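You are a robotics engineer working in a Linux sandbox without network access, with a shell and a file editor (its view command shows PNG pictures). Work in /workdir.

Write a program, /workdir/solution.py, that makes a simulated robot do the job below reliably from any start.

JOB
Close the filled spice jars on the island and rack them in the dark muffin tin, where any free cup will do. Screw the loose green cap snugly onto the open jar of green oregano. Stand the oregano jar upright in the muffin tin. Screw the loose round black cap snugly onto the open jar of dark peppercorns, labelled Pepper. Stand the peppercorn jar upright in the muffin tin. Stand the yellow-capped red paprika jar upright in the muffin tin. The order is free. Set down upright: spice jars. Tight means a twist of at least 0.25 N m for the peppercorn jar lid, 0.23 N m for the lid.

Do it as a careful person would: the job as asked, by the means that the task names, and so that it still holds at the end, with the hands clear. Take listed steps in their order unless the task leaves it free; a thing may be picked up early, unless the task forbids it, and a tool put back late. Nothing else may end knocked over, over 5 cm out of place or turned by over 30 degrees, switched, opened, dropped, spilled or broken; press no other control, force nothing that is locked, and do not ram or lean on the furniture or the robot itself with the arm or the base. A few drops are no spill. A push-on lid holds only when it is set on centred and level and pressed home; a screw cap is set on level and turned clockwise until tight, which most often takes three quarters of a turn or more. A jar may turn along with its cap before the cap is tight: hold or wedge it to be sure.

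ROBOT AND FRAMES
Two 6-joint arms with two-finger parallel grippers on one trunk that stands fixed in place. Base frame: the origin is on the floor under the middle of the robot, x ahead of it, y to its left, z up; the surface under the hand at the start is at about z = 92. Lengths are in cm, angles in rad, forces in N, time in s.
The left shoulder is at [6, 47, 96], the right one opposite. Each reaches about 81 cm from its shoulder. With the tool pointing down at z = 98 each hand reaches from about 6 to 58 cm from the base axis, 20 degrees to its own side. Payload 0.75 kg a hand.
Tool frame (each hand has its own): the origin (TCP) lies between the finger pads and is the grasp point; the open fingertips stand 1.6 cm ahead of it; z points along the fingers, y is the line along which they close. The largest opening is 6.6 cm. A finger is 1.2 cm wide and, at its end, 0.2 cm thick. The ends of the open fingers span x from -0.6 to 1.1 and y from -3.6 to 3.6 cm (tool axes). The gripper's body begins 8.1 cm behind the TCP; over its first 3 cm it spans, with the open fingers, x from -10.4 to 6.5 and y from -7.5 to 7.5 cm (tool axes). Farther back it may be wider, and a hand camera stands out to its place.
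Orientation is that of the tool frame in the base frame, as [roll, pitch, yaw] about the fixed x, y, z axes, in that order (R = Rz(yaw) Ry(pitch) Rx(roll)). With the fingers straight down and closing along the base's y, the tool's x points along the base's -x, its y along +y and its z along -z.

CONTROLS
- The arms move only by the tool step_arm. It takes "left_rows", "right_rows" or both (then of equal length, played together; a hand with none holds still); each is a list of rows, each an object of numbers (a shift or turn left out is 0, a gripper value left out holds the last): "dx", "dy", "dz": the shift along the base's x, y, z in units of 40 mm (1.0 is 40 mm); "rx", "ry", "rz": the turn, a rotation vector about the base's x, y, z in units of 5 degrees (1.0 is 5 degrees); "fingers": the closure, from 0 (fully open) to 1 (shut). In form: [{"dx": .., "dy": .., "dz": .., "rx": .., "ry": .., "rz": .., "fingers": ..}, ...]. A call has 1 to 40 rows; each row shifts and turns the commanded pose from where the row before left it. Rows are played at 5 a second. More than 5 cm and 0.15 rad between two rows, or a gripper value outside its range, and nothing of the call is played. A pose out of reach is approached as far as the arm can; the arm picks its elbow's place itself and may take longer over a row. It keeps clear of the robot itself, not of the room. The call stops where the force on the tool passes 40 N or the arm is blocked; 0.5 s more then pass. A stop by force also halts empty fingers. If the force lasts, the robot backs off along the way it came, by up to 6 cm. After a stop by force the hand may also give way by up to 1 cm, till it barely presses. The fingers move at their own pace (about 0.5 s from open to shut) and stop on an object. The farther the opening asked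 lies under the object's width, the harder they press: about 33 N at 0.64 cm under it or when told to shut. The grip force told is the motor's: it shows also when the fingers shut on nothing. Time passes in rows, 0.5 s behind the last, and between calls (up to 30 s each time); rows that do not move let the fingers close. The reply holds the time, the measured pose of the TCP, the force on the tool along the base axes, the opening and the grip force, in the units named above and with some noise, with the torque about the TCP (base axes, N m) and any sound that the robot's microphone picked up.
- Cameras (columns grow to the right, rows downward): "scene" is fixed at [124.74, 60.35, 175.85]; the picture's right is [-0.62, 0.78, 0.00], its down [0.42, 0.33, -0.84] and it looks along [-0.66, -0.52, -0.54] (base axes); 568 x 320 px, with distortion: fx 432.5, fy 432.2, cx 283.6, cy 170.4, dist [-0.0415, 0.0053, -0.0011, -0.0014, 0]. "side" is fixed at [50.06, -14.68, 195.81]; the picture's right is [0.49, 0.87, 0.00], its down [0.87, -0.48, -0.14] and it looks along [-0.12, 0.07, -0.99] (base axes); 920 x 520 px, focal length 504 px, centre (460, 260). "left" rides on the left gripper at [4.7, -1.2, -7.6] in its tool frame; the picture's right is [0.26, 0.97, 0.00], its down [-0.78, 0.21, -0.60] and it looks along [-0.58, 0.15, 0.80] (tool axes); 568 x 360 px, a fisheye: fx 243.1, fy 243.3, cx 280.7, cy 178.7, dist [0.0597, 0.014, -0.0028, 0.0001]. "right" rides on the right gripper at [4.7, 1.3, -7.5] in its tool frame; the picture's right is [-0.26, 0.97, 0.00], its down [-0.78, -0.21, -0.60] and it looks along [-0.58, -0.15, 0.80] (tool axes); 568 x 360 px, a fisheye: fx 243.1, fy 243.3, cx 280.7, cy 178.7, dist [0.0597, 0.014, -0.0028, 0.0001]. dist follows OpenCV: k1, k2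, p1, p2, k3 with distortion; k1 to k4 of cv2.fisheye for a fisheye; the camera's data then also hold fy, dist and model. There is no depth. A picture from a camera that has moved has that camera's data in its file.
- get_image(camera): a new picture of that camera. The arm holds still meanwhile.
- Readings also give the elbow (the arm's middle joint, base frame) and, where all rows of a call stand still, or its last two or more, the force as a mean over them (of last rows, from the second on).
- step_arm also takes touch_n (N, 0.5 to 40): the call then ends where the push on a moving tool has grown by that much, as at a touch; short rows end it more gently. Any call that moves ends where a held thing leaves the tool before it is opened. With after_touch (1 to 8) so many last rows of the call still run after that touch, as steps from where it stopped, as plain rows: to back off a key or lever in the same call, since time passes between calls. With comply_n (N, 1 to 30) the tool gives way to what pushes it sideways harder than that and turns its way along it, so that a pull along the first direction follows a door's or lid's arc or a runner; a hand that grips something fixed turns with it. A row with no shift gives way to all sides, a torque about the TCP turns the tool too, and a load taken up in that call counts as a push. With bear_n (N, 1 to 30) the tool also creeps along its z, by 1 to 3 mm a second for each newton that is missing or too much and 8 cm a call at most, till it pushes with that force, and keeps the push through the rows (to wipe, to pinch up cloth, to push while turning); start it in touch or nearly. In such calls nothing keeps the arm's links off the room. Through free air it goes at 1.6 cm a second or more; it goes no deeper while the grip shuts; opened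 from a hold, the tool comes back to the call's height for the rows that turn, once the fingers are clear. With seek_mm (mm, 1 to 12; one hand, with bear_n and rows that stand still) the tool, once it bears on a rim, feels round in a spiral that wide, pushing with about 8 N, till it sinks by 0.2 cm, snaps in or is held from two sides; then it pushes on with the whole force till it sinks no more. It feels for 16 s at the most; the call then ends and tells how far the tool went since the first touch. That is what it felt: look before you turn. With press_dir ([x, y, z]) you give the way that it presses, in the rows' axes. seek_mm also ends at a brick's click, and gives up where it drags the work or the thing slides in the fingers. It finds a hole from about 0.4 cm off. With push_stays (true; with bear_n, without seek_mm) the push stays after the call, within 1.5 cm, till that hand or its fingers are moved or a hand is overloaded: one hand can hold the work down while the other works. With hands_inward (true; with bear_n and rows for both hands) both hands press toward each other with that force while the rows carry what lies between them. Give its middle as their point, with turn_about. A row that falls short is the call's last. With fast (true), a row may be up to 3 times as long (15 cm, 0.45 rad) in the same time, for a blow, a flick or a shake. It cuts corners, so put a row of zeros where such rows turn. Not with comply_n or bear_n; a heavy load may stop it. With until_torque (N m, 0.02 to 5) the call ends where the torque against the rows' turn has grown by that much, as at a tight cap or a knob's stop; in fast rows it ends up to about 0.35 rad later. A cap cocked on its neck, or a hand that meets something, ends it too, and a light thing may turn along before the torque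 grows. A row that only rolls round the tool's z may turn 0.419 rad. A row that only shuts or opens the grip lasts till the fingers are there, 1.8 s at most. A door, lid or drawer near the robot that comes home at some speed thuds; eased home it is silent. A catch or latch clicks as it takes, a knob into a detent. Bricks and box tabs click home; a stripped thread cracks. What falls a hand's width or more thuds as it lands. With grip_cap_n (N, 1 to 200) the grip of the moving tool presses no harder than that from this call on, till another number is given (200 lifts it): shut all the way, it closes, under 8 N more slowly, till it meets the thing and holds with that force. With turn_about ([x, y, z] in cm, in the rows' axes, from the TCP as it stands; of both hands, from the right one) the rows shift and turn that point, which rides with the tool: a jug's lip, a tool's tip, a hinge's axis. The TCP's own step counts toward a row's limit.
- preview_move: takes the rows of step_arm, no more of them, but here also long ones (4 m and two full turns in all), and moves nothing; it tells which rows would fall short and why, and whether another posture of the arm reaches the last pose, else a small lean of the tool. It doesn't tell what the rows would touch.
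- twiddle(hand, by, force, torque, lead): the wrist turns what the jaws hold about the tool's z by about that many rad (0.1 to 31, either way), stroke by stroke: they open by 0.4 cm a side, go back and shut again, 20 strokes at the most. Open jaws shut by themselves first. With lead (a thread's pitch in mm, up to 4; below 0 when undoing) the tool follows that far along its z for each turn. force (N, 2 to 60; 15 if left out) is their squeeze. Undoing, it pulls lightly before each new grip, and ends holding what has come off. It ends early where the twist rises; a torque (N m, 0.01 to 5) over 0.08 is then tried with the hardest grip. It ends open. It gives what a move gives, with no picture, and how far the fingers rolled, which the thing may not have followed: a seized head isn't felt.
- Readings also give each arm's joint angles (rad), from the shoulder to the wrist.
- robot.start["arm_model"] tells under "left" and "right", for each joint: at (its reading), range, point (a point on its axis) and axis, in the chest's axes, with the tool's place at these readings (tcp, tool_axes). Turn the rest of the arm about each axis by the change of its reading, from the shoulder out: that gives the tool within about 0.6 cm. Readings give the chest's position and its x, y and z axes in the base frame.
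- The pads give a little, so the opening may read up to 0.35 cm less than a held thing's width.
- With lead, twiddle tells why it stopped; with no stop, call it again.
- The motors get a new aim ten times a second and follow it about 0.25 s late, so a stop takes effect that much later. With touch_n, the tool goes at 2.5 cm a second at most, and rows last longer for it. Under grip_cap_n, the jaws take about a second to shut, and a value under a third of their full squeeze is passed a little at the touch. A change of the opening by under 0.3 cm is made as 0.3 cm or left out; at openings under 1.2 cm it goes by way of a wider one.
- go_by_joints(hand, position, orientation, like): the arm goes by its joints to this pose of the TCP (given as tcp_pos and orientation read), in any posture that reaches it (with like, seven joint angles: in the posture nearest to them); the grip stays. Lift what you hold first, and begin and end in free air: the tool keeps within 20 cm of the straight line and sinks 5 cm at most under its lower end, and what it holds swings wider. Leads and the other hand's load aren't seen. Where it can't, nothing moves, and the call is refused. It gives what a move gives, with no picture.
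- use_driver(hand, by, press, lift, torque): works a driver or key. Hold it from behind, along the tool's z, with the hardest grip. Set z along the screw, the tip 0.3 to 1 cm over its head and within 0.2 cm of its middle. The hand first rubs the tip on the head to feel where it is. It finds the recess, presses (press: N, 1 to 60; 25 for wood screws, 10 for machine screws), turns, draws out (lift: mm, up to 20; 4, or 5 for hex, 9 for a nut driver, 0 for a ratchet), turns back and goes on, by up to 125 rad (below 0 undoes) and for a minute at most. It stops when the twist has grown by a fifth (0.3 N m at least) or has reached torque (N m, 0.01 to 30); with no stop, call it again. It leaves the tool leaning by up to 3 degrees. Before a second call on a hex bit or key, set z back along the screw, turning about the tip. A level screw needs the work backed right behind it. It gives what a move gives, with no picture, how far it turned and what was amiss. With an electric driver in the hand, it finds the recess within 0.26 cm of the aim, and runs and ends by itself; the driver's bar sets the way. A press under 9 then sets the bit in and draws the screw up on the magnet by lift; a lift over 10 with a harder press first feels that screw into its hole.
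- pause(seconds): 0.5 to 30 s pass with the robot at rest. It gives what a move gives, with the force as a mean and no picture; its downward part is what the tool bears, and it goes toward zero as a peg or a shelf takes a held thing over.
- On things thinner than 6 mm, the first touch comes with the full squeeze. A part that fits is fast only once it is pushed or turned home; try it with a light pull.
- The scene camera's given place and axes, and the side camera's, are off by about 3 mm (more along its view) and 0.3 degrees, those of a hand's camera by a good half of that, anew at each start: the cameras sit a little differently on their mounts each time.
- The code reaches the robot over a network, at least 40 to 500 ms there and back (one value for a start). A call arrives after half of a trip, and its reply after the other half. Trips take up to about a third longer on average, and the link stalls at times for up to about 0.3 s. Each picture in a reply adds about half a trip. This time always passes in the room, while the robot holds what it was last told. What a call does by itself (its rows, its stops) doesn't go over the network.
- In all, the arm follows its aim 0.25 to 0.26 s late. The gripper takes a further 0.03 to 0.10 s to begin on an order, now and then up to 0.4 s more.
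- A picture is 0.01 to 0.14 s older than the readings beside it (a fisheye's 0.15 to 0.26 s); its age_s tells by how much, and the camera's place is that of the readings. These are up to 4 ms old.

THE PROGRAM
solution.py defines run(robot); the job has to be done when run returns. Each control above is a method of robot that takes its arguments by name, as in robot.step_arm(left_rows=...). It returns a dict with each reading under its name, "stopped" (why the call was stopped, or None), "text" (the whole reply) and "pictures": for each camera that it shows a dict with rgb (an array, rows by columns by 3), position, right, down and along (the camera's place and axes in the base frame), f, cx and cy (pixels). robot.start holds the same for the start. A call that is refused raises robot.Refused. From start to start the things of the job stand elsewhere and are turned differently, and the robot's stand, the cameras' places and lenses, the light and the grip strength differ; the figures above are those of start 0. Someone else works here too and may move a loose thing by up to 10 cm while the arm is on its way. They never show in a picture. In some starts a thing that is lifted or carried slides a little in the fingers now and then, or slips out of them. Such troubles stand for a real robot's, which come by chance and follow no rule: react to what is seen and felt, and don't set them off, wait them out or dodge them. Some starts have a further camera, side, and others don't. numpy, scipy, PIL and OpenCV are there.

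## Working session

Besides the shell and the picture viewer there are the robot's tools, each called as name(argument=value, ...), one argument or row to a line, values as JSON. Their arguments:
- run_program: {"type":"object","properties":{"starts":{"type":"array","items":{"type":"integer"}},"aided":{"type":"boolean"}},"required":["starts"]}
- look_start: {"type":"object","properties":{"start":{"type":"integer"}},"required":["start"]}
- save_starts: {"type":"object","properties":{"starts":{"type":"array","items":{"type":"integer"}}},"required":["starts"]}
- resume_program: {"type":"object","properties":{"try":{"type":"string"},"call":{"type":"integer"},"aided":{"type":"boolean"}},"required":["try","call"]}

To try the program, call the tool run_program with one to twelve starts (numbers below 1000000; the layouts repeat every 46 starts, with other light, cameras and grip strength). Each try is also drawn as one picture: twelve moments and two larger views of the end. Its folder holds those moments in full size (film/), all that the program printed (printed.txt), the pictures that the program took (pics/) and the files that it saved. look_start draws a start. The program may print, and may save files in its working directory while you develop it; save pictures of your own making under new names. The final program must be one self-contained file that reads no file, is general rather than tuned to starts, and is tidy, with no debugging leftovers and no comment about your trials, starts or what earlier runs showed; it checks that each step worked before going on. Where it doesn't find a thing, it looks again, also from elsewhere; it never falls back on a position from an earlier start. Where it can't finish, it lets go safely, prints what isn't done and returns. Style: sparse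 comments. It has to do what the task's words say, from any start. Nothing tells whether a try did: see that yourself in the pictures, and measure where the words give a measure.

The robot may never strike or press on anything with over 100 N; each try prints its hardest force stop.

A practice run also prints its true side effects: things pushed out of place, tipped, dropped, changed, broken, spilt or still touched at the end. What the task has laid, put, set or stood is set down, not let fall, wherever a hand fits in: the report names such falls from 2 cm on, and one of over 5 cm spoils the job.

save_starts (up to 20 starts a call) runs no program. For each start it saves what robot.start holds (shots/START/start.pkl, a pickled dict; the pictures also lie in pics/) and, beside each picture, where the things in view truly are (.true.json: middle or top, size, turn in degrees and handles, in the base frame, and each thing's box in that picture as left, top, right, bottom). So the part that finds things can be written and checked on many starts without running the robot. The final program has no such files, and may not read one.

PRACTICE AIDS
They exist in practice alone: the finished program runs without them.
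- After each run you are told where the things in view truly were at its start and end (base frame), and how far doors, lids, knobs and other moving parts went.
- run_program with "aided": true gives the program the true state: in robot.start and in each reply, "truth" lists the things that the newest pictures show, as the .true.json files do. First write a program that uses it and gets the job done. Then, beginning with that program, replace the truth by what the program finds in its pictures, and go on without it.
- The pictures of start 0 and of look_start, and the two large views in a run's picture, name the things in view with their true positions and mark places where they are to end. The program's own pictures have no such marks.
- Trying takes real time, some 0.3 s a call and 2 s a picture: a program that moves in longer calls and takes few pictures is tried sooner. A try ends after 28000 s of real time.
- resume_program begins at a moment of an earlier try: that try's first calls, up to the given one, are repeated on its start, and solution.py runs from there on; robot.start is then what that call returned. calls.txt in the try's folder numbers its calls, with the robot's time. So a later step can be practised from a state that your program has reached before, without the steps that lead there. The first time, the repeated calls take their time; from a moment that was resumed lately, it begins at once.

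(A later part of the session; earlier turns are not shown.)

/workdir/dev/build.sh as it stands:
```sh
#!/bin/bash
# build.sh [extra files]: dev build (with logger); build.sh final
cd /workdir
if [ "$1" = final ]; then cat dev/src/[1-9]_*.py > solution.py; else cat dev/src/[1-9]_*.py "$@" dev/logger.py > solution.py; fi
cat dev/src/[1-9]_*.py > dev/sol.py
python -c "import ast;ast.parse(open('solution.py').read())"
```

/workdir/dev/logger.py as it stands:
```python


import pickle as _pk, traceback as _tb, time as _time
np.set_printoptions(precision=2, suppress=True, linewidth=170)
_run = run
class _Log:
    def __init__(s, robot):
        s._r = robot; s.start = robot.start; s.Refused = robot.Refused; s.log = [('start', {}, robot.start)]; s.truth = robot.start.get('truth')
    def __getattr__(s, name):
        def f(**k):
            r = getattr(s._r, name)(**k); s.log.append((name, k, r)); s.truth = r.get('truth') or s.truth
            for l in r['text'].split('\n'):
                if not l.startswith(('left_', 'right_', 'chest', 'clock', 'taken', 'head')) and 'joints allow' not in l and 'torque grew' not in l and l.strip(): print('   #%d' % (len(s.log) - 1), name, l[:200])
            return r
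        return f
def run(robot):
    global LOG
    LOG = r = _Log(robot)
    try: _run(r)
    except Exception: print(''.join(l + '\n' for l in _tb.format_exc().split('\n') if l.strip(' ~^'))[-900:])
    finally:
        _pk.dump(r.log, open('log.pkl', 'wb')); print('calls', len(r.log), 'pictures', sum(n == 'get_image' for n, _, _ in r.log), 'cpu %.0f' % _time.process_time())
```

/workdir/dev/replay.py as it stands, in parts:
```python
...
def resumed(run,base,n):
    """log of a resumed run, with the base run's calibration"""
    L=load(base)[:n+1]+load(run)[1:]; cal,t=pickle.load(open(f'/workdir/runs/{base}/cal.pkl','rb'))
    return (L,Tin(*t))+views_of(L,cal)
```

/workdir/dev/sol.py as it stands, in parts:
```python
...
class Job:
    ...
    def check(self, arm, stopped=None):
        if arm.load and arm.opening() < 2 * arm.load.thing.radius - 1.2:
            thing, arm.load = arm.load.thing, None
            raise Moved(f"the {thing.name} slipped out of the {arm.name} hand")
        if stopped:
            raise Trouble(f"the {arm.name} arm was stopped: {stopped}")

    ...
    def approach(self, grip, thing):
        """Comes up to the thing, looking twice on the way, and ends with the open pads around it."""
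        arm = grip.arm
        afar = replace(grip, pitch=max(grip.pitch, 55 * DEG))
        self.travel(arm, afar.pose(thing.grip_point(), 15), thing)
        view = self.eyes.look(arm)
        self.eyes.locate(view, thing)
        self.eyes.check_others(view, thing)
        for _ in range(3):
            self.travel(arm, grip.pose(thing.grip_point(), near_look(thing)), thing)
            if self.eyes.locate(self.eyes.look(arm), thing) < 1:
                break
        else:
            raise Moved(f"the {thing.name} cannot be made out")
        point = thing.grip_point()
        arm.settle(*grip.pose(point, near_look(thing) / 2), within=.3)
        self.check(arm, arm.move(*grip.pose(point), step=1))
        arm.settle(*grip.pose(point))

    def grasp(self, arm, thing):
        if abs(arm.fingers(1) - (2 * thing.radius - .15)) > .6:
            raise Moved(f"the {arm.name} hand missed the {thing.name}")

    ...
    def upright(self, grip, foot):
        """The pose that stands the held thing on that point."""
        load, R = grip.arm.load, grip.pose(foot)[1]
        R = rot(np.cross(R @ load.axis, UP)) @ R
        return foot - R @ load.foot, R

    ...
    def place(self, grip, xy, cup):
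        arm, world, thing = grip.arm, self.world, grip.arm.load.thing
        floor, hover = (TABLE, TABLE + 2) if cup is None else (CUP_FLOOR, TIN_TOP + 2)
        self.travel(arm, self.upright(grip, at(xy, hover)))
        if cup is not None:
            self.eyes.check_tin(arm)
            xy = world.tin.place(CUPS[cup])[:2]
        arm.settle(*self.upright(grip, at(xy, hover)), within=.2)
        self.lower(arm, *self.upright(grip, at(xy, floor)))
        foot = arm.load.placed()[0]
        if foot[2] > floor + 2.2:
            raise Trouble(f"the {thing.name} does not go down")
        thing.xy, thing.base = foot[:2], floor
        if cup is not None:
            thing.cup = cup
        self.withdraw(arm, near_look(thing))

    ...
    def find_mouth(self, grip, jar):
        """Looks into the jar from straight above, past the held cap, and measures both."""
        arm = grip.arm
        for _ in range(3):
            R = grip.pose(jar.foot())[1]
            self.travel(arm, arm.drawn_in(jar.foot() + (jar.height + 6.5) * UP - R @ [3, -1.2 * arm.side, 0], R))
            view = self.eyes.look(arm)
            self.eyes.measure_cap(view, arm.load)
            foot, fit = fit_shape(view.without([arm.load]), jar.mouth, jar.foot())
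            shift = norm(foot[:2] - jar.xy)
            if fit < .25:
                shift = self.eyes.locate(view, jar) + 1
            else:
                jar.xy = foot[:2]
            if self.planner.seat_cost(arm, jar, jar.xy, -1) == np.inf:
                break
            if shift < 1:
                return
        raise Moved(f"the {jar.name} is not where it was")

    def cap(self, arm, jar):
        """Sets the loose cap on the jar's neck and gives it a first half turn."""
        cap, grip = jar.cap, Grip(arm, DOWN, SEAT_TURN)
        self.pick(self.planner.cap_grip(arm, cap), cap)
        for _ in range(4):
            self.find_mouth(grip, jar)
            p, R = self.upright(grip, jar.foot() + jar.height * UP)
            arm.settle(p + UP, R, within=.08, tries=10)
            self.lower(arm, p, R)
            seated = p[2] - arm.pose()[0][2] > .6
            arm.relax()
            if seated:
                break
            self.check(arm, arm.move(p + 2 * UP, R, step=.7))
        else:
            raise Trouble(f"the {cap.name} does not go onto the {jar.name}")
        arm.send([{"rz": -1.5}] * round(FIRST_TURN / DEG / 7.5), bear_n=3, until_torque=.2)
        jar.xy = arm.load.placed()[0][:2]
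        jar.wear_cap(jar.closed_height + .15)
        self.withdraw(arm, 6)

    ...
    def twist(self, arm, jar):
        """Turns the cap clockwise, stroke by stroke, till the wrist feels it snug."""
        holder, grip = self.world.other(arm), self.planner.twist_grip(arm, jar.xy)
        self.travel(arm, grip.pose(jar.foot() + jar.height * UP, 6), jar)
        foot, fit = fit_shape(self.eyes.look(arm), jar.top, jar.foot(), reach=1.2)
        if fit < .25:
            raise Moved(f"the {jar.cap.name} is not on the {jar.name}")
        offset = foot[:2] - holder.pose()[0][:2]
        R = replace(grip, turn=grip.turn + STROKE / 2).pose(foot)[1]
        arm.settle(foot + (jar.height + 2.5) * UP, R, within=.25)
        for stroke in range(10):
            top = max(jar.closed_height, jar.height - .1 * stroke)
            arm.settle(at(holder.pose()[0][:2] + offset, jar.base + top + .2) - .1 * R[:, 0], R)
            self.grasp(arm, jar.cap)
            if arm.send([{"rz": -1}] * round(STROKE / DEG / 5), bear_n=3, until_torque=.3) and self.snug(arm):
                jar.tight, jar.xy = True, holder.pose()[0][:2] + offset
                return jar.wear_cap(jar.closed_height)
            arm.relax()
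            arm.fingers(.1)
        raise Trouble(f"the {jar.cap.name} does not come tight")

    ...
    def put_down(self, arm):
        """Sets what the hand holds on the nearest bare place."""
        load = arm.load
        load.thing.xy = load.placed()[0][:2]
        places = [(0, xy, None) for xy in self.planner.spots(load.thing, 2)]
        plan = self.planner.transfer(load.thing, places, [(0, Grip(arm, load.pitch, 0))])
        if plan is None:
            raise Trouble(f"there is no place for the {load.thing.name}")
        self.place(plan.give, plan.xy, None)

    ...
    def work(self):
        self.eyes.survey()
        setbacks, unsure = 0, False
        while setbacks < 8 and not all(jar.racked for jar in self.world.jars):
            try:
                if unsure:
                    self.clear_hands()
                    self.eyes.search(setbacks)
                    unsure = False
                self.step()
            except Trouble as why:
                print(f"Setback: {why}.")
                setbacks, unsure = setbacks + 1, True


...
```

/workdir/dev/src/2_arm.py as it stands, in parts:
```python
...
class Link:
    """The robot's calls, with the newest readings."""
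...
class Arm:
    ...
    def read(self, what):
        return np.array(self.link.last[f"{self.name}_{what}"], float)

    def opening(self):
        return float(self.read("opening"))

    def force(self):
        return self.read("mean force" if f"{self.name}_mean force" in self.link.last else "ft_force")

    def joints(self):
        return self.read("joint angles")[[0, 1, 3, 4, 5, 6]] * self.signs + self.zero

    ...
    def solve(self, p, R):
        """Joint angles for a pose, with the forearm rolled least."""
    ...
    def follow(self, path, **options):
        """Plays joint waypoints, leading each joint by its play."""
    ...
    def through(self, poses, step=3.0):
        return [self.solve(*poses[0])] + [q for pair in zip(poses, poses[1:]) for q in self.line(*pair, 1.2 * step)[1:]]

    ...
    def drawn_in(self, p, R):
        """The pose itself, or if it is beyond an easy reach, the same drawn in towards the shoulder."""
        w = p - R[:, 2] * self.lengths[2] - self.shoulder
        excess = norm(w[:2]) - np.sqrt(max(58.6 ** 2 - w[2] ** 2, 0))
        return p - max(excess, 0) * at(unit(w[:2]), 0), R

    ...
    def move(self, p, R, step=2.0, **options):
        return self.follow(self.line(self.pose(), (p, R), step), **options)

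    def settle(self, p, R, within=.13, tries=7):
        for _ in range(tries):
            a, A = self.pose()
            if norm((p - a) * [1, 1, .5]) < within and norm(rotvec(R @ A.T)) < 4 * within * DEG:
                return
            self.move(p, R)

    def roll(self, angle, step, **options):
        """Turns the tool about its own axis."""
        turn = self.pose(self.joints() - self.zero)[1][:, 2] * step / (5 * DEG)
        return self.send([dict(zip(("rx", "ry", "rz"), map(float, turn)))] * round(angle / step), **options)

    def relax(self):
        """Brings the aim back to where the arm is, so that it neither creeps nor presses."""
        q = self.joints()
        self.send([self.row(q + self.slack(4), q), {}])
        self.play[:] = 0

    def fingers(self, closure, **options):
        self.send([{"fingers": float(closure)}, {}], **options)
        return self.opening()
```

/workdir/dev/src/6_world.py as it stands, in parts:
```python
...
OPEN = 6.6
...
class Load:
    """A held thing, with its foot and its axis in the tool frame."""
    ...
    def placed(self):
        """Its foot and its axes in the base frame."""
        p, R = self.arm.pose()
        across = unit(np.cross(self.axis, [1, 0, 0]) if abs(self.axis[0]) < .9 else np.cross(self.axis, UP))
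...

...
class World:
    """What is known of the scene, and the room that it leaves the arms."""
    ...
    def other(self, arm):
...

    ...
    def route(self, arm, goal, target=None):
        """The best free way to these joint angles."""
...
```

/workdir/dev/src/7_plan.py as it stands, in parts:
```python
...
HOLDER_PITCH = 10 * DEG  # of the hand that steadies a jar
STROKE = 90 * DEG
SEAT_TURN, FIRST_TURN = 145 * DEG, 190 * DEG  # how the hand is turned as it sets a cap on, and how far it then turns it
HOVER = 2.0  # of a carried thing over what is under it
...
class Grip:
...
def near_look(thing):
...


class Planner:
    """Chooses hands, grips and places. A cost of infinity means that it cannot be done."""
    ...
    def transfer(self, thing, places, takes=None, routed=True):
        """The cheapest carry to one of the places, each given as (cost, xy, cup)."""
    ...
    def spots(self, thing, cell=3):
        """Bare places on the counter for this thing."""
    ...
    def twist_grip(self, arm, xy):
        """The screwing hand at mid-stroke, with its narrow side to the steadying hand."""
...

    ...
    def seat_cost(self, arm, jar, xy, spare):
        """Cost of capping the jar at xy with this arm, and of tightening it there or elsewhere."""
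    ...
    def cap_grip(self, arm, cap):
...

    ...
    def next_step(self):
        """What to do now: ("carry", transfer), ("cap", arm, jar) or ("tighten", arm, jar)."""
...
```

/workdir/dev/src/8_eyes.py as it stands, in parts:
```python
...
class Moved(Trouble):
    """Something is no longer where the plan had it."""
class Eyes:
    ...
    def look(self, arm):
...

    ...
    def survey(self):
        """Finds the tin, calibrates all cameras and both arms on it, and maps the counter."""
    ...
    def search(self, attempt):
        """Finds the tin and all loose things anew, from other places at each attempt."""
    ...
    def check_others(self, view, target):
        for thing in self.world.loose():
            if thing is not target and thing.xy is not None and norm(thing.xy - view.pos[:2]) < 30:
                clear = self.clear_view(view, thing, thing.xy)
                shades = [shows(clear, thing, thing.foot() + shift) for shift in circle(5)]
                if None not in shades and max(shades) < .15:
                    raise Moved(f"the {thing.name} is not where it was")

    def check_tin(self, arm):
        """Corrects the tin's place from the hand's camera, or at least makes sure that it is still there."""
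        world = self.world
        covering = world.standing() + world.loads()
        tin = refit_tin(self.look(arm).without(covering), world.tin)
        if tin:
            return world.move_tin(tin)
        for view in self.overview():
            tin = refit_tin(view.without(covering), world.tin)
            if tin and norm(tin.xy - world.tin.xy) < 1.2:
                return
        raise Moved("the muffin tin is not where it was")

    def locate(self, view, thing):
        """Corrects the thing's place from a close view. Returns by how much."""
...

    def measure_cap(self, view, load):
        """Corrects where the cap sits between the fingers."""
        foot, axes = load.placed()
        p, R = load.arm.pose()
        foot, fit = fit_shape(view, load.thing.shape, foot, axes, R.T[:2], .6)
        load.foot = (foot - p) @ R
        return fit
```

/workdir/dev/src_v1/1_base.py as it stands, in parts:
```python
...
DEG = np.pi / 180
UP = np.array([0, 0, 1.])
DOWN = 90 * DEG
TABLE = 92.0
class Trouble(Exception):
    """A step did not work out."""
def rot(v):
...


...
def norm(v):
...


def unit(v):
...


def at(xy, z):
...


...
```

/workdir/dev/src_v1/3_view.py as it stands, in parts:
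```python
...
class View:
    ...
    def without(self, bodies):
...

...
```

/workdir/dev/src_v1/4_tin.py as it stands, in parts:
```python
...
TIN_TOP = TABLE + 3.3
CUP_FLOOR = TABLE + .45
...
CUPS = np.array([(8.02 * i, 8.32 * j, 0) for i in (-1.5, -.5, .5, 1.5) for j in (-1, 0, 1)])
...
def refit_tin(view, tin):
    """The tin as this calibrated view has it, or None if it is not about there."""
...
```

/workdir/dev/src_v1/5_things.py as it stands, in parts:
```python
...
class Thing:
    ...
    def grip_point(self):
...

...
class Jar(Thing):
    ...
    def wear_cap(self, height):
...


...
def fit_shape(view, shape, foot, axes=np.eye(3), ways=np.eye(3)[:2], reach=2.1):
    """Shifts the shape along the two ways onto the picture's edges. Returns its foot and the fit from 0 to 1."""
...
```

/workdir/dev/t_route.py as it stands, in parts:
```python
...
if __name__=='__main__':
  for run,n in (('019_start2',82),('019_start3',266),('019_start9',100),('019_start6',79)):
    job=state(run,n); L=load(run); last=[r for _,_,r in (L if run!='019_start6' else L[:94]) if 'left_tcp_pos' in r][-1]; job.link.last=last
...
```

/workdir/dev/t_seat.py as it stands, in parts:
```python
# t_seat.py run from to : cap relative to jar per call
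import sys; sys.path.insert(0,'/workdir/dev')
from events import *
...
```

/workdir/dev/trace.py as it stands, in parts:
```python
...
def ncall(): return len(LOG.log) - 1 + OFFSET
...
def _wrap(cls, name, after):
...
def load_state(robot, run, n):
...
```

```bash
cd /workdir; cat > dev/src/9_job.py <<'EOF'
# ---------------------------------------------------------------- the job

SNUG = .52  # N m as the wrist reads it, with about 0.1 of its own friction
SETBACKS = 12


class Job:
    def __init__(self, robot):
        self.link = Link(robot)
        self.arms = [Arm(self.link, name) for name in ("left", "right")]
        self.world = World(self.arms)
        self.eyes = Eyes(self.link, self.world)
        self.planner = Planner(self.world)

    def check(self, arm, stopped=None):
        if arm.load and arm.opening() < 2 * arm.load.thing.radius - 1.2:
            thing, arm.load = arm.load.thing, None
            raise Moved(f"the {thing.name} slipped out of the {arm.name} hand")
        if stopped and arm.joints()[2] > .95:  # a stretched arm reads its own friction as a large force
            raise Trouble(f"the {arm.name} arm was stopped: {stopped}")

    def travel(self, arm, pose, target=None):
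        for _ in range(3):
            stopped = arm.follow(self.world.route(arm, arm.solve(*pose), target))
            self.check(arm, stopped)
            if not stopped or norm(arm.pose()[0] - pose[0]) < 1.5:
                return
        raise Trouble(f"the {arm.name} arm does not get through")

    def rest(self, arm):
        if norm(arm.pose()[0] - arm.rest()[0]) > 4:
            self.travel(arm, arm.rest())

    def approach(self, grip, thing):
        """Comes up to the thing, looking again at each stage, and ends with the open pads around it."""
        arm, near = grip.arm, near_look(thing)
        afar = replace(grip, pitch=max(grip.pitch, 55 * DEG))
        self.travel(arm, afar.pose(thing.grip_point(), 15), thing)
        view = self.eyes.look(arm)
        self.eyes.locate(view, thing)
        self.eyes.check_others(view, thing)
        for _ in range(3):
            self.travel(arm, grip.pose(thing.grip_point(), near), thing)
            if self.eyes.locate(self.eyes.look(arm), thing) < 1:
                break
        else:
            raise Moved(f"the {thing.name} cannot be made out")
        arm.settle(*grip.pose(thing.grip_point(), .55 * near), within=.3)
        if self.eyes.locate(self.eyes.look(arm), thing) > 1:
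            raise Moved(f"the {thing.name} is not where it was")
        self.check(arm, arm.move(*grip.pose(thing.grip_point()), step=1))
        arm.settle(*grip.pose(thing.grip_point()))

    def grasp(self, arm, thing):
        if abs(arm.fingers(1) - (2 * thing.radius - .15)) > .6:
            raise Moved(f"the {arm.name} hand missed the {thing.name}")

    def pick(self, grip, thing):
        arm = grip.arm
        self.approach(grip, thing)
        self.grasp(arm, thing)
        p, R = arm.pose()
        foot = thing.foot() - R[:, 1] * ((thing.grip_point() - p) @ R[:, 1])
        arm.load = Load(thing, (foot - p) @ R, UP @ R, arm, grip.pitch)
        for _ in range(3):
            p, R = arm.pose()
            self.check(arm, arm.move(*arm.drawn_in(p + (TABLE + HOVER + .3 - arm.load.placed()[0][2]) * UP, R), step=.8))
            self.look_at_load(arm)
            if arm.load.placed()[0][2] > TABLE + 1:
                return

    def look_at_load(self, arm):
        view = self.eyes.look(arm)
        self.check(arm)
        self.eyes.measure_load(view, arm.load)
        return view

    def upright(self, grip, foot):
        """The pose that stands the held thing on that point."""
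        load, R = grip.arm.load, grip.pose(foot)[1]
        R = rot(np.cross(R @ load.axis, UP)) @ R
        return foot - R @ load.foot, R

    def lower(self, arm, p, R):
        """Lowers the tool to p, and a little farther, till its load bears on something."""
        if arm.pose()[0][2] > p[2] + 1.2:
            self.check(arm, arm.move(p + .7 * UP, R, step=.6))
        for _ in range(7):
            z = arm.pose()[0][2]
            arm.move(at(p, z - .7), R, step=.35)
            self.check(arm)
            if z - arm.pose()[0][2] < .2 or arm.force()[2] > 22 or arm.pose()[0][2] < p[2] - 1:
                return

    def withdraw(self, arm, back):
        """Lets go and draws the hand back along its fingers."""
        arm.relax()
        if arm.opening() > 1.5:
            arm.fingers(0)
        arm.load = None
        p, R = arm.pose()
        arm.move(*arm.drawn_in(p - back * R[:, 2] + .5 * UP, R), step=1.2)
        if arm.opening() < OPEN - .3:
            arm.fingers(0)

    def place(self, grip, xy, cup):
        arm, world, thing = grip.arm, self.world, grip.arm.load.thing
        floor, hover = (TABLE, TABLE + HOVER) if cup is None else (CUP_FLOOR, TIN_TOP + HOVER)
        self.travel(arm, self.upright(grip, at(xy, hover)))
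        view = self.look_at_load(arm)
        if cup is not None:
            self.eyes.check_tin(view)
            xy = world.tin.place(CUPS[cup])[:2]
        arm.settle(*self.upright(grip, at(xy, min(hover, arm.load.placed()[0][2] + .5))), within=.2, tries=4)
        self.lower(arm, *self.upright(grip, at(xy, floor)))
        foot = arm.load.placed()[0]
        if foot[2] > floor + 2.2:
            raise Trouble(f"the {thing.name} does not go down")
        thing.xy, thing.base = foot[:2], floor
        if cup is not None:
            thing.cup = cup
        self.withdraw(arm, near_look(thing))

    def carry(self, plan):
        self.pick(plan.take, plan.thing)
        self.place(plan.give, plan.xy, plan.cup)

    def find_mouth(self, grip, jar):
        """Looks into the jar from straight above, past the held cap, and measures both."""
        arm = grip.arm
        for _ in range(3):
            R = grip.pose(jar.foot())[1]
            self.travel(arm, arm.drawn_in(jar.foot() + (jar.height + 6.5) * UP - R @ [3, -1.2 * arm.side, 0], R))
            view = self.look_at_load(arm)
            foot, fit = fit_shape(view.without([arm.load]), jar.mouth, jar.foot())
            shift = norm(foot[:2] - jar.xy)
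            if fit < .25:
                shift = self.eyes.locate(view, jar) + 1
            else:
                jar.xy = foot[:2]
            if self.planner.seat_cost(arm, jar, jar.xy, -1) == np.inf:
                break
            if shift < 1:
                return
        raise Moved(f"the {jar.name} is not where it was")

    def seat(self, grip, jar, aside):
        """Hooks the tilted cap over the near side of the neck, pushes it across and levels it. Tells if it sank in."""
        arm, out = grip.arm, at(unit(jar.xy - grip.arm.shoulder[:2]), 0)
        mouth = jar.foot() + jar.height * UP + aside * np.cross(UP, out)

        def pose(across, height, tilt):
            R = rot(np.cross(out, UP) * tilt * DEG) @ self.upright(grip, mouth)[1]
            return mouth + across * out + height * UP - R @ arm.load.foot, R

        arm.settle(*pose(-.35, 1.2, 10), within=.15, tries=4)
        arm.follow(arm.through([arm.pose(), pose(-.35, -.15, 10), pose(.25, -.4, 10), pose(0, -.8, 0)], .13))
        depth = jar.height + jar.cap.height - jar.closed_height - .3
        self.lower(arm, *pose(0, -depth, 0))
        seated = arm.load.placed()[0][2] < mouth[2] - depth + .5
        arm.relax()
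        if not seated:
            self.check(arm, arm.move(*pose(0, 2, 0), step=.7))
        return seated

    def cap(self, arm, jar):
        """Sets the loose cap on the jar's neck and gives it a first half turn."""
        grip = Grip(arm, DOWN, SEAT_TURN)
        self.pick(self.planner.cap_grip(arm, jar.cap), jar.cap)
        for aside in (0, 0, .2, -.2, 0):
            self.find_mouth(grip, jar)
            if self.seat(grip, jar, aside):
                break
        else:
            raise Trouble(f"the {jar.cap.name} does not go onto the {jar.name}")
        arm.roll(FIRST_TURN, 7.5 * DEG, bear_n=3, until_torque=.2)
        jar.xy = arm.load.placed()[0][:2]
        jar.wear_cap(jar.closed_height + .15)
        self.withdraw(arm, 6)

    def tighten(self, arm, jar):
        holder = self.world.other(arm)
        self.approach(Grip(holder, HOLDER_PITCH, 0), jar)
        self.grasp(holder, jar)
        holder.relax()
        self.twist(arm, jar)
        self.withdraw(arm, 7)
        self.rest(arm)
        self.withdraw(holder, 8)

    def twist(self, arm, jar):
        """Turns the cap clockwise, stroke by stroke, till the wrist feels it snug."""
        holder, grip = self.world.other(arm), self.planner.twist_grip(arm, jar.xy)
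        self.travel(arm, grip.pose(jar.foot() + jar.height * UP, 6), jar)
        foot, fit = fit_shape(self.eyes.look(arm), jar.top, jar.foot(), reach=1.2)
        if fit < .25:
            raise Moved(f"the {jar.cap.name} is not on the {jar.name}")
        offset = foot[:2] - holder.pose()[0][:2]
        R = replace(grip, turn=grip.turn + STROKE / 2).pose(foot)[1]
        arm.settle(foot + (jar.height + 2.5) * UP, R, within=.25, tries=3)
        for stroke in range(10):
            top = max(jar.closed_height, jar.height - .1 * stroke)
            arm.settle(at(holder.pose()[0][:2] + offset, jar.base + top + .2) - .1 * R[:, 0], R)
            self.grasp(arm, jar.cap)
            if arm.roll(STROKE, 5 * DEG, bear_n=3, until_torque=.3) and self.snug(arm):
                jar.tight, jar.xy = True, holder.pose()[0][:2] + offset
                return jar.wear_cap(jar.closed_height)
            arm.relax()
            arm.fingers(.1)
        raise Trouble(f"the {jar.cap.name} does not come tight")

    def snug(self, arm):
        twists = []
        for _ in range(12):
            arm.roll(2 * DEG, DEG)
            twists.append(arm.read("moment")[2])
            if len(twists) > 1 and min(twists[-2:]) > SNUG - .06 and np.mean(twists[-2:]) > SNUG:
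                return True
        return False

    def put_down(self, arm):
        """Sets what the hand holds on the nearest bare place."""
        load = arm.load
        load.thing.xy = load.placed()[0][:2]
        places = [(0, xy, None) for xy in self.planner.spots(load.thing, 2)]
        plan = self.planner.transfer(load.thing, places, [(0, Grip(arm, load.pitch, 0))], False)
        if plan is None:
            raise Trouble(f"there is no place for the {load.thing.name}")
        self.place(plan.give, plan.xy, None)

    def clear_hands(self):
        for arm in sorted(self.arms, key=lambda arm: -arm.pose()[0][2]):
            if arm.load:
                arm.relax()
                self.put_down(arm)
            elif arm.pose()[0][2] < TABLE + 17 or arm.opening() < OPEN - .3:
                self.withdraw(arm, 7)
            self.rest(arm)

    def step(self):
        action, *args = self.planner.next_step()
        getattr(self, action)(*args)
        for arm in self.arms:
            self.rest(arm)

    def work(self):
        self.eyes.survey()
        setbacks, unsure = 0, False
        while setbacks < SETBACKS and not all(jar.racked for jar in self.world.jars):
            try:
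                if unsure:
                    self.clear_hands()
                    self.eyes.search(setbacks)
                    unsure = False
                self.step()
            except Trouble as why:
                print(f"Setback: {why}.")
                setbacks, unsure = setbacks + 1, True


def run(robot):
    Job(robot).work()
EOF
python - <<'EOF'
exec(open('/dev/stdin').read()) if 0 else None
open('/workdir/dev/ed.py','w').write('''
def sub(f,a,b):
    f='/workdir/dev/src/'+f; s=open(f).read(); assert s.count(a)==1,(f,a,s.count(a)); open(f,'w').write(s.replace(a,b))
def between(f,a,b,new):
    f='/workdir/dev/src/'+f; s=open(f).read(); i=s.index(a); j=s.index(b,i) if b else len(s); open(f,'w').write(s[:i]+new+s[j:])
B,A,V,TI,TH,W,P,E,J='1_base.py 2_arm.py 3_view.py 4_tin.py 5_things.py 6_world.py 7_plan.py 8_eyes.py 9_job.py'.split()
''')
import sys; sys.path.insert(0,'/workdir/dev'); from ed import *
between(E,'    def measure_cap',None,'''    def measure_load(self, view, load):
        """Corrects how far the held thing has slid along its axis, and where a cap sits between the fingers."""
        foot, axes = load.placed()
        p, R = load.arm.pose()
        axis, ahead, shape = axes[:, 2], np.cross(R[:, 1], axes[:, 2]), load.thing.shape
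        if isinstance(load.thing, Jar):
            found, fit = fit_shape(view, shape, foot - 1.3 * axis, axes, np.array([axis, .25 * ahead]), 2.4)
            found = foot + axis * ((found - foot) @ axis)
        else:
            found = fit_shape(view, shape, foot, axes, np.array([ahead, R[:, 1]]), .6)[0]
            found = fit_shape(view, shape, found, axes, np.array([unit(found - view.pos), .3 * ahead]), 1.2)[0]
            found, fit = fit_shape(view, shape, found, axes, np.array([ahead, R[:, 1]]), .3)
        if fit > .25:
            load.foot = (found - p) @ R
        return fit


''')
sub(E,'''    def check_tin(self, arm):
        """Corrects the tin's place from the hand's camera,''','''    def check_tin(self, view):
        """Corrects the tin's place from a hand's view,''')
sub(E,"refit_tin(self.look(arm).without(covering)","refit_tin(view.without(covering)")
s=open('/workdir/dev/logger.py').read().replace("and 'torque grew' not in l","and 'torque grew' not in l and 'stops so far' not in l").replace("l[:200]","l[:75]"); open('/workdir/dev/logger.py','w').write(s)
EOF
cd /workdir; dev/build.sh dev/trace.py; time python dev/t_dry.py 0 1 2 3 6 7 9
```

```text
1 Cl oreL60>34,24 Tl oreL36#1 pepL60>40,14 papR26#2 Cl Tl pepL60#0 8s
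2 papL26#2 Cl oreL60>38,22 Tl oreL48#1 pepL60>42,16 Cl Tl pepL26#1 5s
3 papL26#2 oreL60>36,20 Cl Tl oreL36#1 pepR48>38,-12 Cr Tr pepL36#1 3s
6 papR36#1 Cl oreL60>34,12 Tl oreL36#1 pepR60>42,-16 Cr Tr pepR60#0 8s
7 papL48#3 greL78>38,12 oreL60>40,20 Cl Tl oreL48#2 pepL60>42,16 Cl Tl pepL36#1 7s
9 papR36#1 oreL60>40,14 Cl Tl oreL36#1 pepR60>42,-16 Cr Tr pepR60#0 9s
real	0m41.267s
user	0m39.898s
sys	0m0.223s
```

```bash
cd /workdir; cat > dev/x_seat.py <<'EOF'
def rel(jar):
    T=LOG.truth; j=min((t for t in T if t['name'].endswith('jar')),key=lambda t:norm(np.array(t['centre'][:2])-jar.xy)); l=min((t for t in T if 'lid' in t['name']),key=lambda t:norm(np.array(t['centre'][:2])-jar.xy))
    return '%s t%d/%d err %s'%(np.subtract(l['centre'],j['centre']).round(1),l['tilt'],j['tilt'],(jar.xy-j['centre'][:2]).round(2))
def run(robot):
    job = load_state(robot, RUN, AT)
    _, arm, jar = job.planner.next_step(); grip = Grip(arm, DOWN, SEAT_TURN)
    job.pick(job.planner.cap_grip(arm, jar.cap), jar.cap); print(arm.load.foot)
    for a, b in ((0,0),(.2,0),(-.2,0),(0,.2),(0,-.2),(.15,.3),(-.15,-.3),(0,0)):
        job.find_mouth(grip, jar); out = unit(jar.xy - arm.shoulder[:2]); xy = jar.xy; jar.xy = xy + a * out
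        n = ncall(); ok = job.seat(grip, jar, b); jar.xy = xy
        print(n, ncall() - n, a, b, ok, rel(jar), arm.load.foot)
        if ok: p, R = arm.pose(); arm.move(p + 3 * UP, R, step=.5)
RUN, AT = '019_start3', 266
EOF
dev/build.sh dev/trace.py dev/x_seat.py
```

```text
(no output)
```

resume_program(
  try="019_start3",
  call=266,
  aided=true,
)

```text
start 3: the program ran to its end; ended at 623 s after 103 calls; force stops 0; side effects: peppercorn jar/cap is still touched; picture: runs/020_start3/film.png
truly, at the start (base frame, cm): spice jar middle [35.4, 4.3, 97.0], turned -125.0 degrees; muffin tin middle [65.3, 10.7, 93.6], turned 73.0 degrees; peppercorn jar middle [43.2, 4.2, 98.1], turned -97.0 degrees; spice jar middle [34.4, -20.4, 97.0], turned -65.0 degrees; lid middle [34.4, -20.4, 101.4], turned -65.0 degrees; lid middle [35.0, 11.1, 92.9], turned -90.0 degrees; peppercorn jar lid middle [35.0, -2.9, 93.1], turned -90.0 degrees; middle island drawer middle [46.4, -23.0, 77.6], slid to 0.0 (shut 0.0, open 37.0)
truly, at the end (base frame, cm): spice jar middle [68.8, 22.3, 97.4], turned 136.0 degrees; muffin tin middle [65.3, 10.7, 93.6], turned 73.0 degrees; peppercorn jar middle [38.0, -12.3, 98.1], turned -103.0 degrees; spice jar middle [64.0, 7.0, 97.4], turned -33.0 degrees; peppercorn jar lid middle [38.4, -12.3, 108.2], turned 118.0 degrees; lid middle [64.0, 7.0, 101.8], turned -33.0 degrees; middle island drawer middle [46.4, -23.0, 77.6], slid to 0.0 (shut 0.0, open 37.0); grill dial middle [60.7, -41.3, 97.3], turned to 0.0 degrees (shut 0.0, open 230.0); chicken thigh middle [74.8, -24.1, 106.5]; chicken drumstick middle [74.1, -35.2, 106.6]
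truly, parts that move: middle island drawer slides from 0 (shut) to 370 (open) mm: 0 at the start, 0 to 0 on the way, 0 at the end; grill dial turns from 0 (shut) to 230 (open) degrees: 0 at the start, 0 to 0 on the way, 0 at the end; left island drawer slides from 0 (shut) to 370 (open) mm: 0 at the start, 0 to 0 on the way, 0 at the end
#266 Crpep [0.14 0.1  2.09]
285 6 0 0 True [ 0.4 -0.3  7.2] t1/1 err [-0.42 -0.12] [-0.06 -0.15  3.41]
295 6 0.2 0 True [1.  0.  7.2] t0/0 err [-0.3 -0. ] [-0.16 -0.29  3.77]
305 6 -0.2 0 True [ 0.4 -0.3  7.2] t0/1 err [-0.5  -0.05] [-0.2  -0.2   3.94]
315 10 0 0.2 True [0.6 0.1 6.6] t25/1 err [-0.2   0.15] [-0.18 -0.2   3.95]
329 9 0 -0.2 False [ 1.  -0.4  9.9] t25/0 err [-0.28 -0.07] [-0.   -0.52  2.69]
341 7 0.15 0.3 False [0.2 0.1 9.9] t0/0 err [-0.32 -0.05] [ 0.13 -0.35  2.51]
351 7 -0.15 -0.3 True [ 0.7 -0.6  7.4] t2/0 err [-0.3  -0.05] [-0.26 -0.15  3.9 ]
362 6 0 0 True [ 0.3 -0.1  7.4] t1/0 err [-0.62 -0.09] [-0.18 -0.08  3.45]
calls 104 pictures 12 cpu 4
```

```bash
cd /workdir; cat dev/t_fit.py | head -30; cat > dev/t_load.py <<'EOF'
from replay import *
L,tin,arms,cams,V=resumed('020_start3','019_start3',266)
print([i for i in V if i>266])
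ims=[]
for i in [i for i in V if i>266][3:7]:
    v=V[i]; im=cv2.resize(v.rgb[:,:,::-1],None,fx=1.1,fy=1.1); ims.append((255*(im/255.)**.6).astype(np.uint8))
cv2.imwrite('/tmp/m1.png',np.vstack([np.hstack(ims[:2]),np.hstack(ims[2:4])]))
EOF
rm -f /tmp/m1.png; python dev/t_load.py
```

```text
from replay import *
def draw(im,v,shape,foot,axes=np.eye(3),s=1,col=(0,0,255),off=(0,0)):
    for u in (v.project(foot+np.vstack([p.edge((v.pos-foot)@axes)[0] for p in shape])@axes.T)+.5-off)*s-.5: cv2.circle(im,(int(round(u[0]*16)),int(round(u[1]*16))),14,col,-1,cv2.LINE_AA,4)
def crop(v,foot,h,size=300,shapes=()):
    uv=v.project(foot+np.vstack([circle(8)*2.8,circle(8)*2.8+h*UP])); c=(uv.min(0)+uv.max(0))/2; r=int(max(uv.max(0)-uv.min(0))/2+4)
    o=(c-r).astype(int); s=size/(2*r)
    im=cv2.warpAffine(v.rgb[:,:,::-1],np.array([[s,0,(.5-o[0])*s-.5],[0,s,(.5-o[1])*s-.5]]),(size,size),flags=cv2.INTER_CUBIC)
    im=np.clip(im*(200/np.percentile(im,95)),0,255).astype(np.uint8)
    for sh,f,*a in shapes: draw(im,v,sh,f,*a,s=s,off=o)
    return im
def sheet(ims,cols,f='/tmp/m1.png'):
    while len(ims)%cols: ims.append(ims[0]*0)
    cv2.imwrite(f,np.vstack([np.hstack(ims[i:i+cols]) for i in range(0,len(ims),cols)]))
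if __name__=='__main__':
  ims=[]
  for run in sys.argv[2:]:
    L,tin,arms,cams,V=calibrated(run); notes=pickle.load(open(f'runs/{run}/notes.pkl','rb')); jars,caps=make_things(); TH={t.name:t for t in jars+caps}; T=truth_of(L[0][2]['truth'])
    for i,name,xy in notes:
        if name[:3] not in sys.argv[1].split(','): continue
        th=TH[name]; v=V[i]; sh=th.mouth if getattr(th,'mouth',0) and norm(v.pos[:2]-xy)<4 else th.shape; foot,sc=fit_shape(v,sh,at(xy,TABLE)); print(run,i,name,foot[:2]-T[name[:3]]['centre'][:2],'%.2f'%sc)
        ims.append(crop(v,foot,th.height,360,[(sh,foot)]))
  sheet(ims,3 if len(ims)<7 else 4 if len(ims)%4==0 else 3)
[269, 272, 277, 282, 285, 295, 305, 315, 329, 341, 351, 362]
```

View /tmp/m1.png

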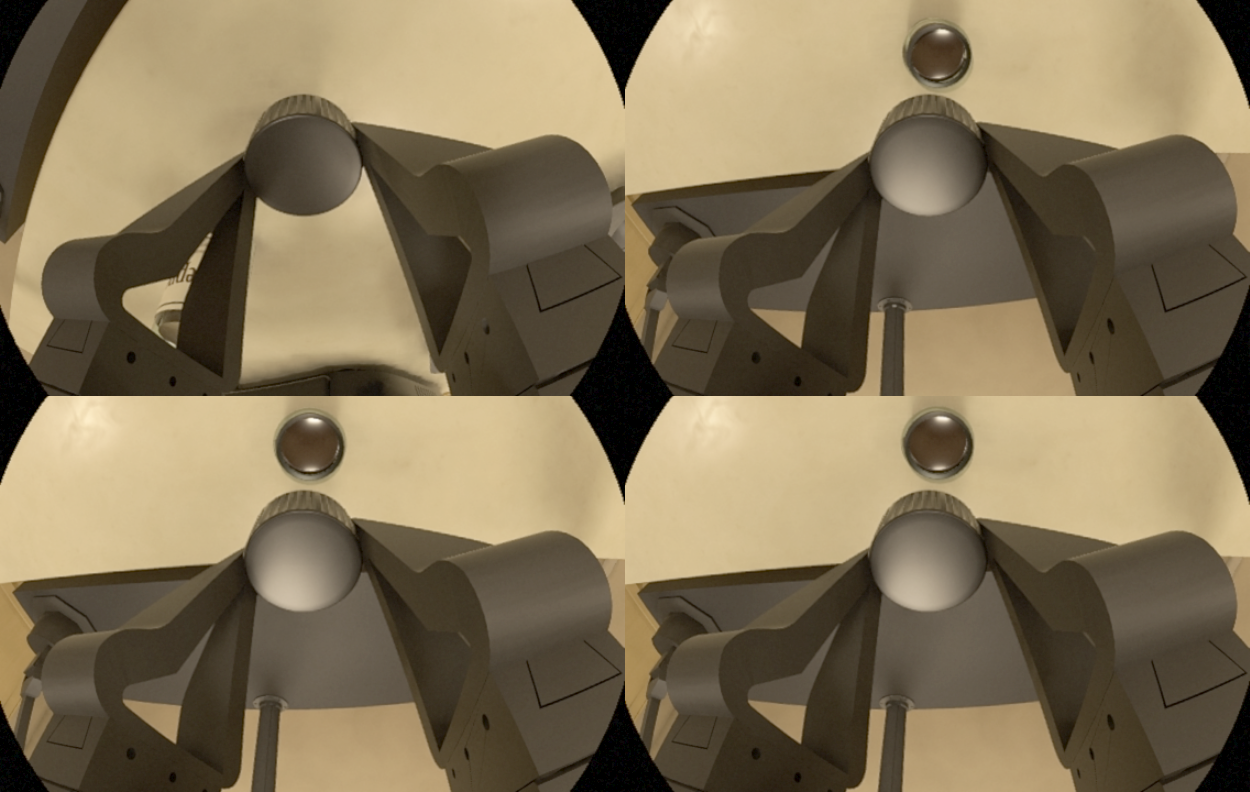

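```bash
cd /workdir; python - <<'EOF'
import sys; sys.path.insert(0,'/workdir/dev'); from ed import *
between(E,'    def measure_load',None,'''    def measure_load(self, view, load):
        """Corrects where the held thing sits between the fingers. Returns how far it has slid down."""
        foot, axes = load.placed()
        p, R = load.arm.pose()
        axis, ahead, shape = axes[:, 2], np.cross(R[:, 1], axes[:, 2]), load.thing.shape
        if isinstance(load.thing, Jar):
            found, fit = fit_shape(view, shape, foot - 1.3 * axis, axes, np.array([axis, .25 * ahead]), 2.4)
            found = foot + axis * ((found - foot) @ axis)
        else:
            level = np.array([ahead, R[:, 1]])
            fits = [fit_shape(view, shape, foot - slide * axis, axes, level, .6) for slide in (0, .45, .9)]
            found, fit = max(fits, key=lambda pair: pair[1] - .08 * (foot - pair[0]) @ axis)
        if fit < .25:
            return 0
        load.foot = (found - p) @ R
        return (foot - found) @ axis

    def cap_in_place(self, view, load):
        """Whether the held cap's near edge, which is seen against the counter, is still where it was."""
        foot, axes = load.placed()
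        return norm(fit_shape(view, load.thing.shape[1:2], foot, axes, axes.T[:2], .6)[0] - foot) < .2


''')
between(J,'    def pick(','    def upright','''    def lift(self, arm):
        """Lifts the held thing off the counter. Returns how far it slid in the fingers."""
        slide = 0
        for _ in range(3):
            p, R = arm.pose()
            self.check(arm, arm.move(*arm.drawn_in(p + (TABLE + HOVER + .3 - arm.load.placed()[0][2]) * UP, R), step=.8))
            slide += self.eyes.measure_load(self.look_past_load(arm), arm.load)
            if arm.load.placed()[0][2] > TABLE + 1:
                break
        return slide

    def pick(self, grip, thing):
        arm = grip.arm
        for last in (False, False, False, True):
            self.approach(grip, thing)
            self.grasp(arm, thing)
            p, R = arm.pose()
            foot = thing.foot() - R[:, 1] * ((thing.grip_point() - p) @ R[:, 1])
            arm.load = Load(thing, (foot - p) @ R, UP @ R, arm, grip.pitch)
            if self.lift(arm) < thing.height / 6 or last:
                return
            self.set_down(grip, thing.xy, None)

    def look_past_load(self, arm):
        view = self.eyes.look(arm)
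        self.check(arm)
        return view

''')
between(J,'    def place(','    def carry','''    def set_down(self, grip, xy, cup):
        arm, thing, floor = grip.arm, grip.arm.load.thing, TABLE if cup is None else CUP_FLOOR
        self.lower(arm, *self.upright(grip, at(xy, floor)))
        foot = arm.load.placed()[0]
        if foot[2] > floor + 2.2 and isinstance(thing, Jar):
            raise Trouble(f"the {thing.name} does not go down")
        thing.xy, thing.base = foot[:2], floor
        if cup is not None:
            thing.cup = cup
        self.withdraw(arm, near_look(thing))

    def place(self, grip, xy, cup):
        arm, hover = grip.arm, HOVER + (TABLE if cup is None else TIN_TOP)
        self.travel(arm, self.upright(grip, at(xy, hover)))
        view = self.look_past_load(arm)
        self.eyes.measure_load(view, arm.load)
        if cup is not None:
            self.eyes.check_tin(view)
            xy = self.world.tin.place(CUPS[cup])[:2]
        arm.settle(*self.upright(grip, at(xy, min(hover, arm.load.placed()[0][2] + .5))), within=.2, tries=4)
        self.set_down(grip, xy, cup)

''')
sub(J,'''            view = self.look_at_load(arm)
            foot, fit''','''            view = self.look_past_load(arm)
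            if not self.eyes.cap_in_place(view, arm.load):
                raise Trouble(f"the {jar.cap.name} has shifted in the fingers")
            foot, fit''')
sub(J,"past the held cap, and measures both.","past the held cap.")
EOF
cat >> dev/x_seat.py <<'EOF'
def _cip(s,r,v,l):
    foot,axes=l.placed(); print('   edge',(fit_shape(v,l.thing.shape[1:2],foot,axes,axes.T[:2],.6)[0]-foot)@axes,end=' ')
_wrap(Eyes,'cap_in_place',_cip)
def _ml(s,r,v,l):
    foot,axes=l.placed(); print('load',r,[round(fit_shape(v,l.thing.shape,foot-k*axes[:,2],axes,axes.T[:2],.6)[1],3) for k in (-.9,-.45,0,.45,.9)])
_wrap(Eyes,'measure_load',_ml)
EOF
dev/build.sh dev/trace.py dev/x_seat.py
```

```text
(no output)
```

resume_program(
  try="019_start3",
  call=266,
  aided=true,
)

```text
start 3: the program ran to its end; ended at 517 s after 33 calls; force stops 0; side effects: peppercorn jar/cap is still touched; picture: runs/021_start3/film.png
truly, at the start (base frame, cm): spice jar middle [35.4, 4.3, 97.0], turned -125.0 degrees; muffin tin middle [65.3, 10.7, 93.6], turned 73.0 degrees; peppercorn jar middle [43.2, 4.2, 98.1], turned -97.0 degrees; spice jar middle [34.4, -20.4, 97.0], turned -65.0 degrees; lid middle [34.4, -20.4, 101.4], turned -65.0 degrees; lid middle [35.0, 11.1, 92.9], turned -90.0 degrees; peppercorn jar lid middle [35.0, -2.9, 93.1], turned -90.0 degrees; middle island drawer middle [46.4, -23.0, 77.6], slid to 0.0 (shut 0.0, open 37.0)
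truly, at the end (base frame, cm): spice jar middle [68.8, 22.3, 97.4], turned 136.0 degrees; muffin tin middle [65.3, 10.7, 93.6], turned 73.0 degrees; peppercorn jar middle [35.7, -11.5, 103.5], turned -104.0 degrees; spice jar middle [64.0, 7.0, 97.4], turned -33.0 degrees; peppercorn jar lid middle [35.7, -11.5, 109.2], turned 125.0 degrees; lid middle [64.0, 7.0, 101.8], turned -33.0 degrees; middle island drawer middle [46.4, -23.0, 77.6], slid to 0.0 (shut 0.0, open 37.0); grill dial middle [60.7, -41.3, 97.3], turned to 0.0 degrees (shut 0.0, open 230.0); chicken thigh middle [74.8, -24.1, 106.5]
truly, parts that move: middle island drawer slides from 0 (shut) to 370 (open) mm: 0 at the start, 0 to 0 on the way, 0 at the end; grill dial turns from 0 (shut) to 230 (open) degrees: 0 at the start, 0 to 0 on the way, 0 at the end; left island drawer slides from 0 (shut) to 370 (open) mm: 0 at the start, 0 to 0 on the way, 0 at the end
#266 Crpep load 0.00022951803402897897 [0.245, 0.286, 0.562, 0.32, 0.358]
[0.17 0.06 2.08]
   edge [ 0.13 -0.05  0.  ] 287 8 0 0 True [ 0.  -0.1  5.7] t1/1 err [-0.62 -0.22] [0.17 0.06 2.08]
   edge [-0.38  0.21 -0.  ] !#299 Traceback (most recent call last):
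  File "solution.py", line 1712, in run
    try: _run(r)
  File "solution.py", line 1683, in run
    job.find_mouth(grip, jar); out = unit(jar.xy - arm.shoulder[:2]); xy = jar.xy; jar.xy = xy + a * out
  File "solution.py", line 1501, in find_mouth
    raise Trouble(f"the {jar.cap.name} has shifted in the fingers")
solmod.Trouble: the black cap has shifted in the fingers

calls 34 pictures 6 cpu 2
```

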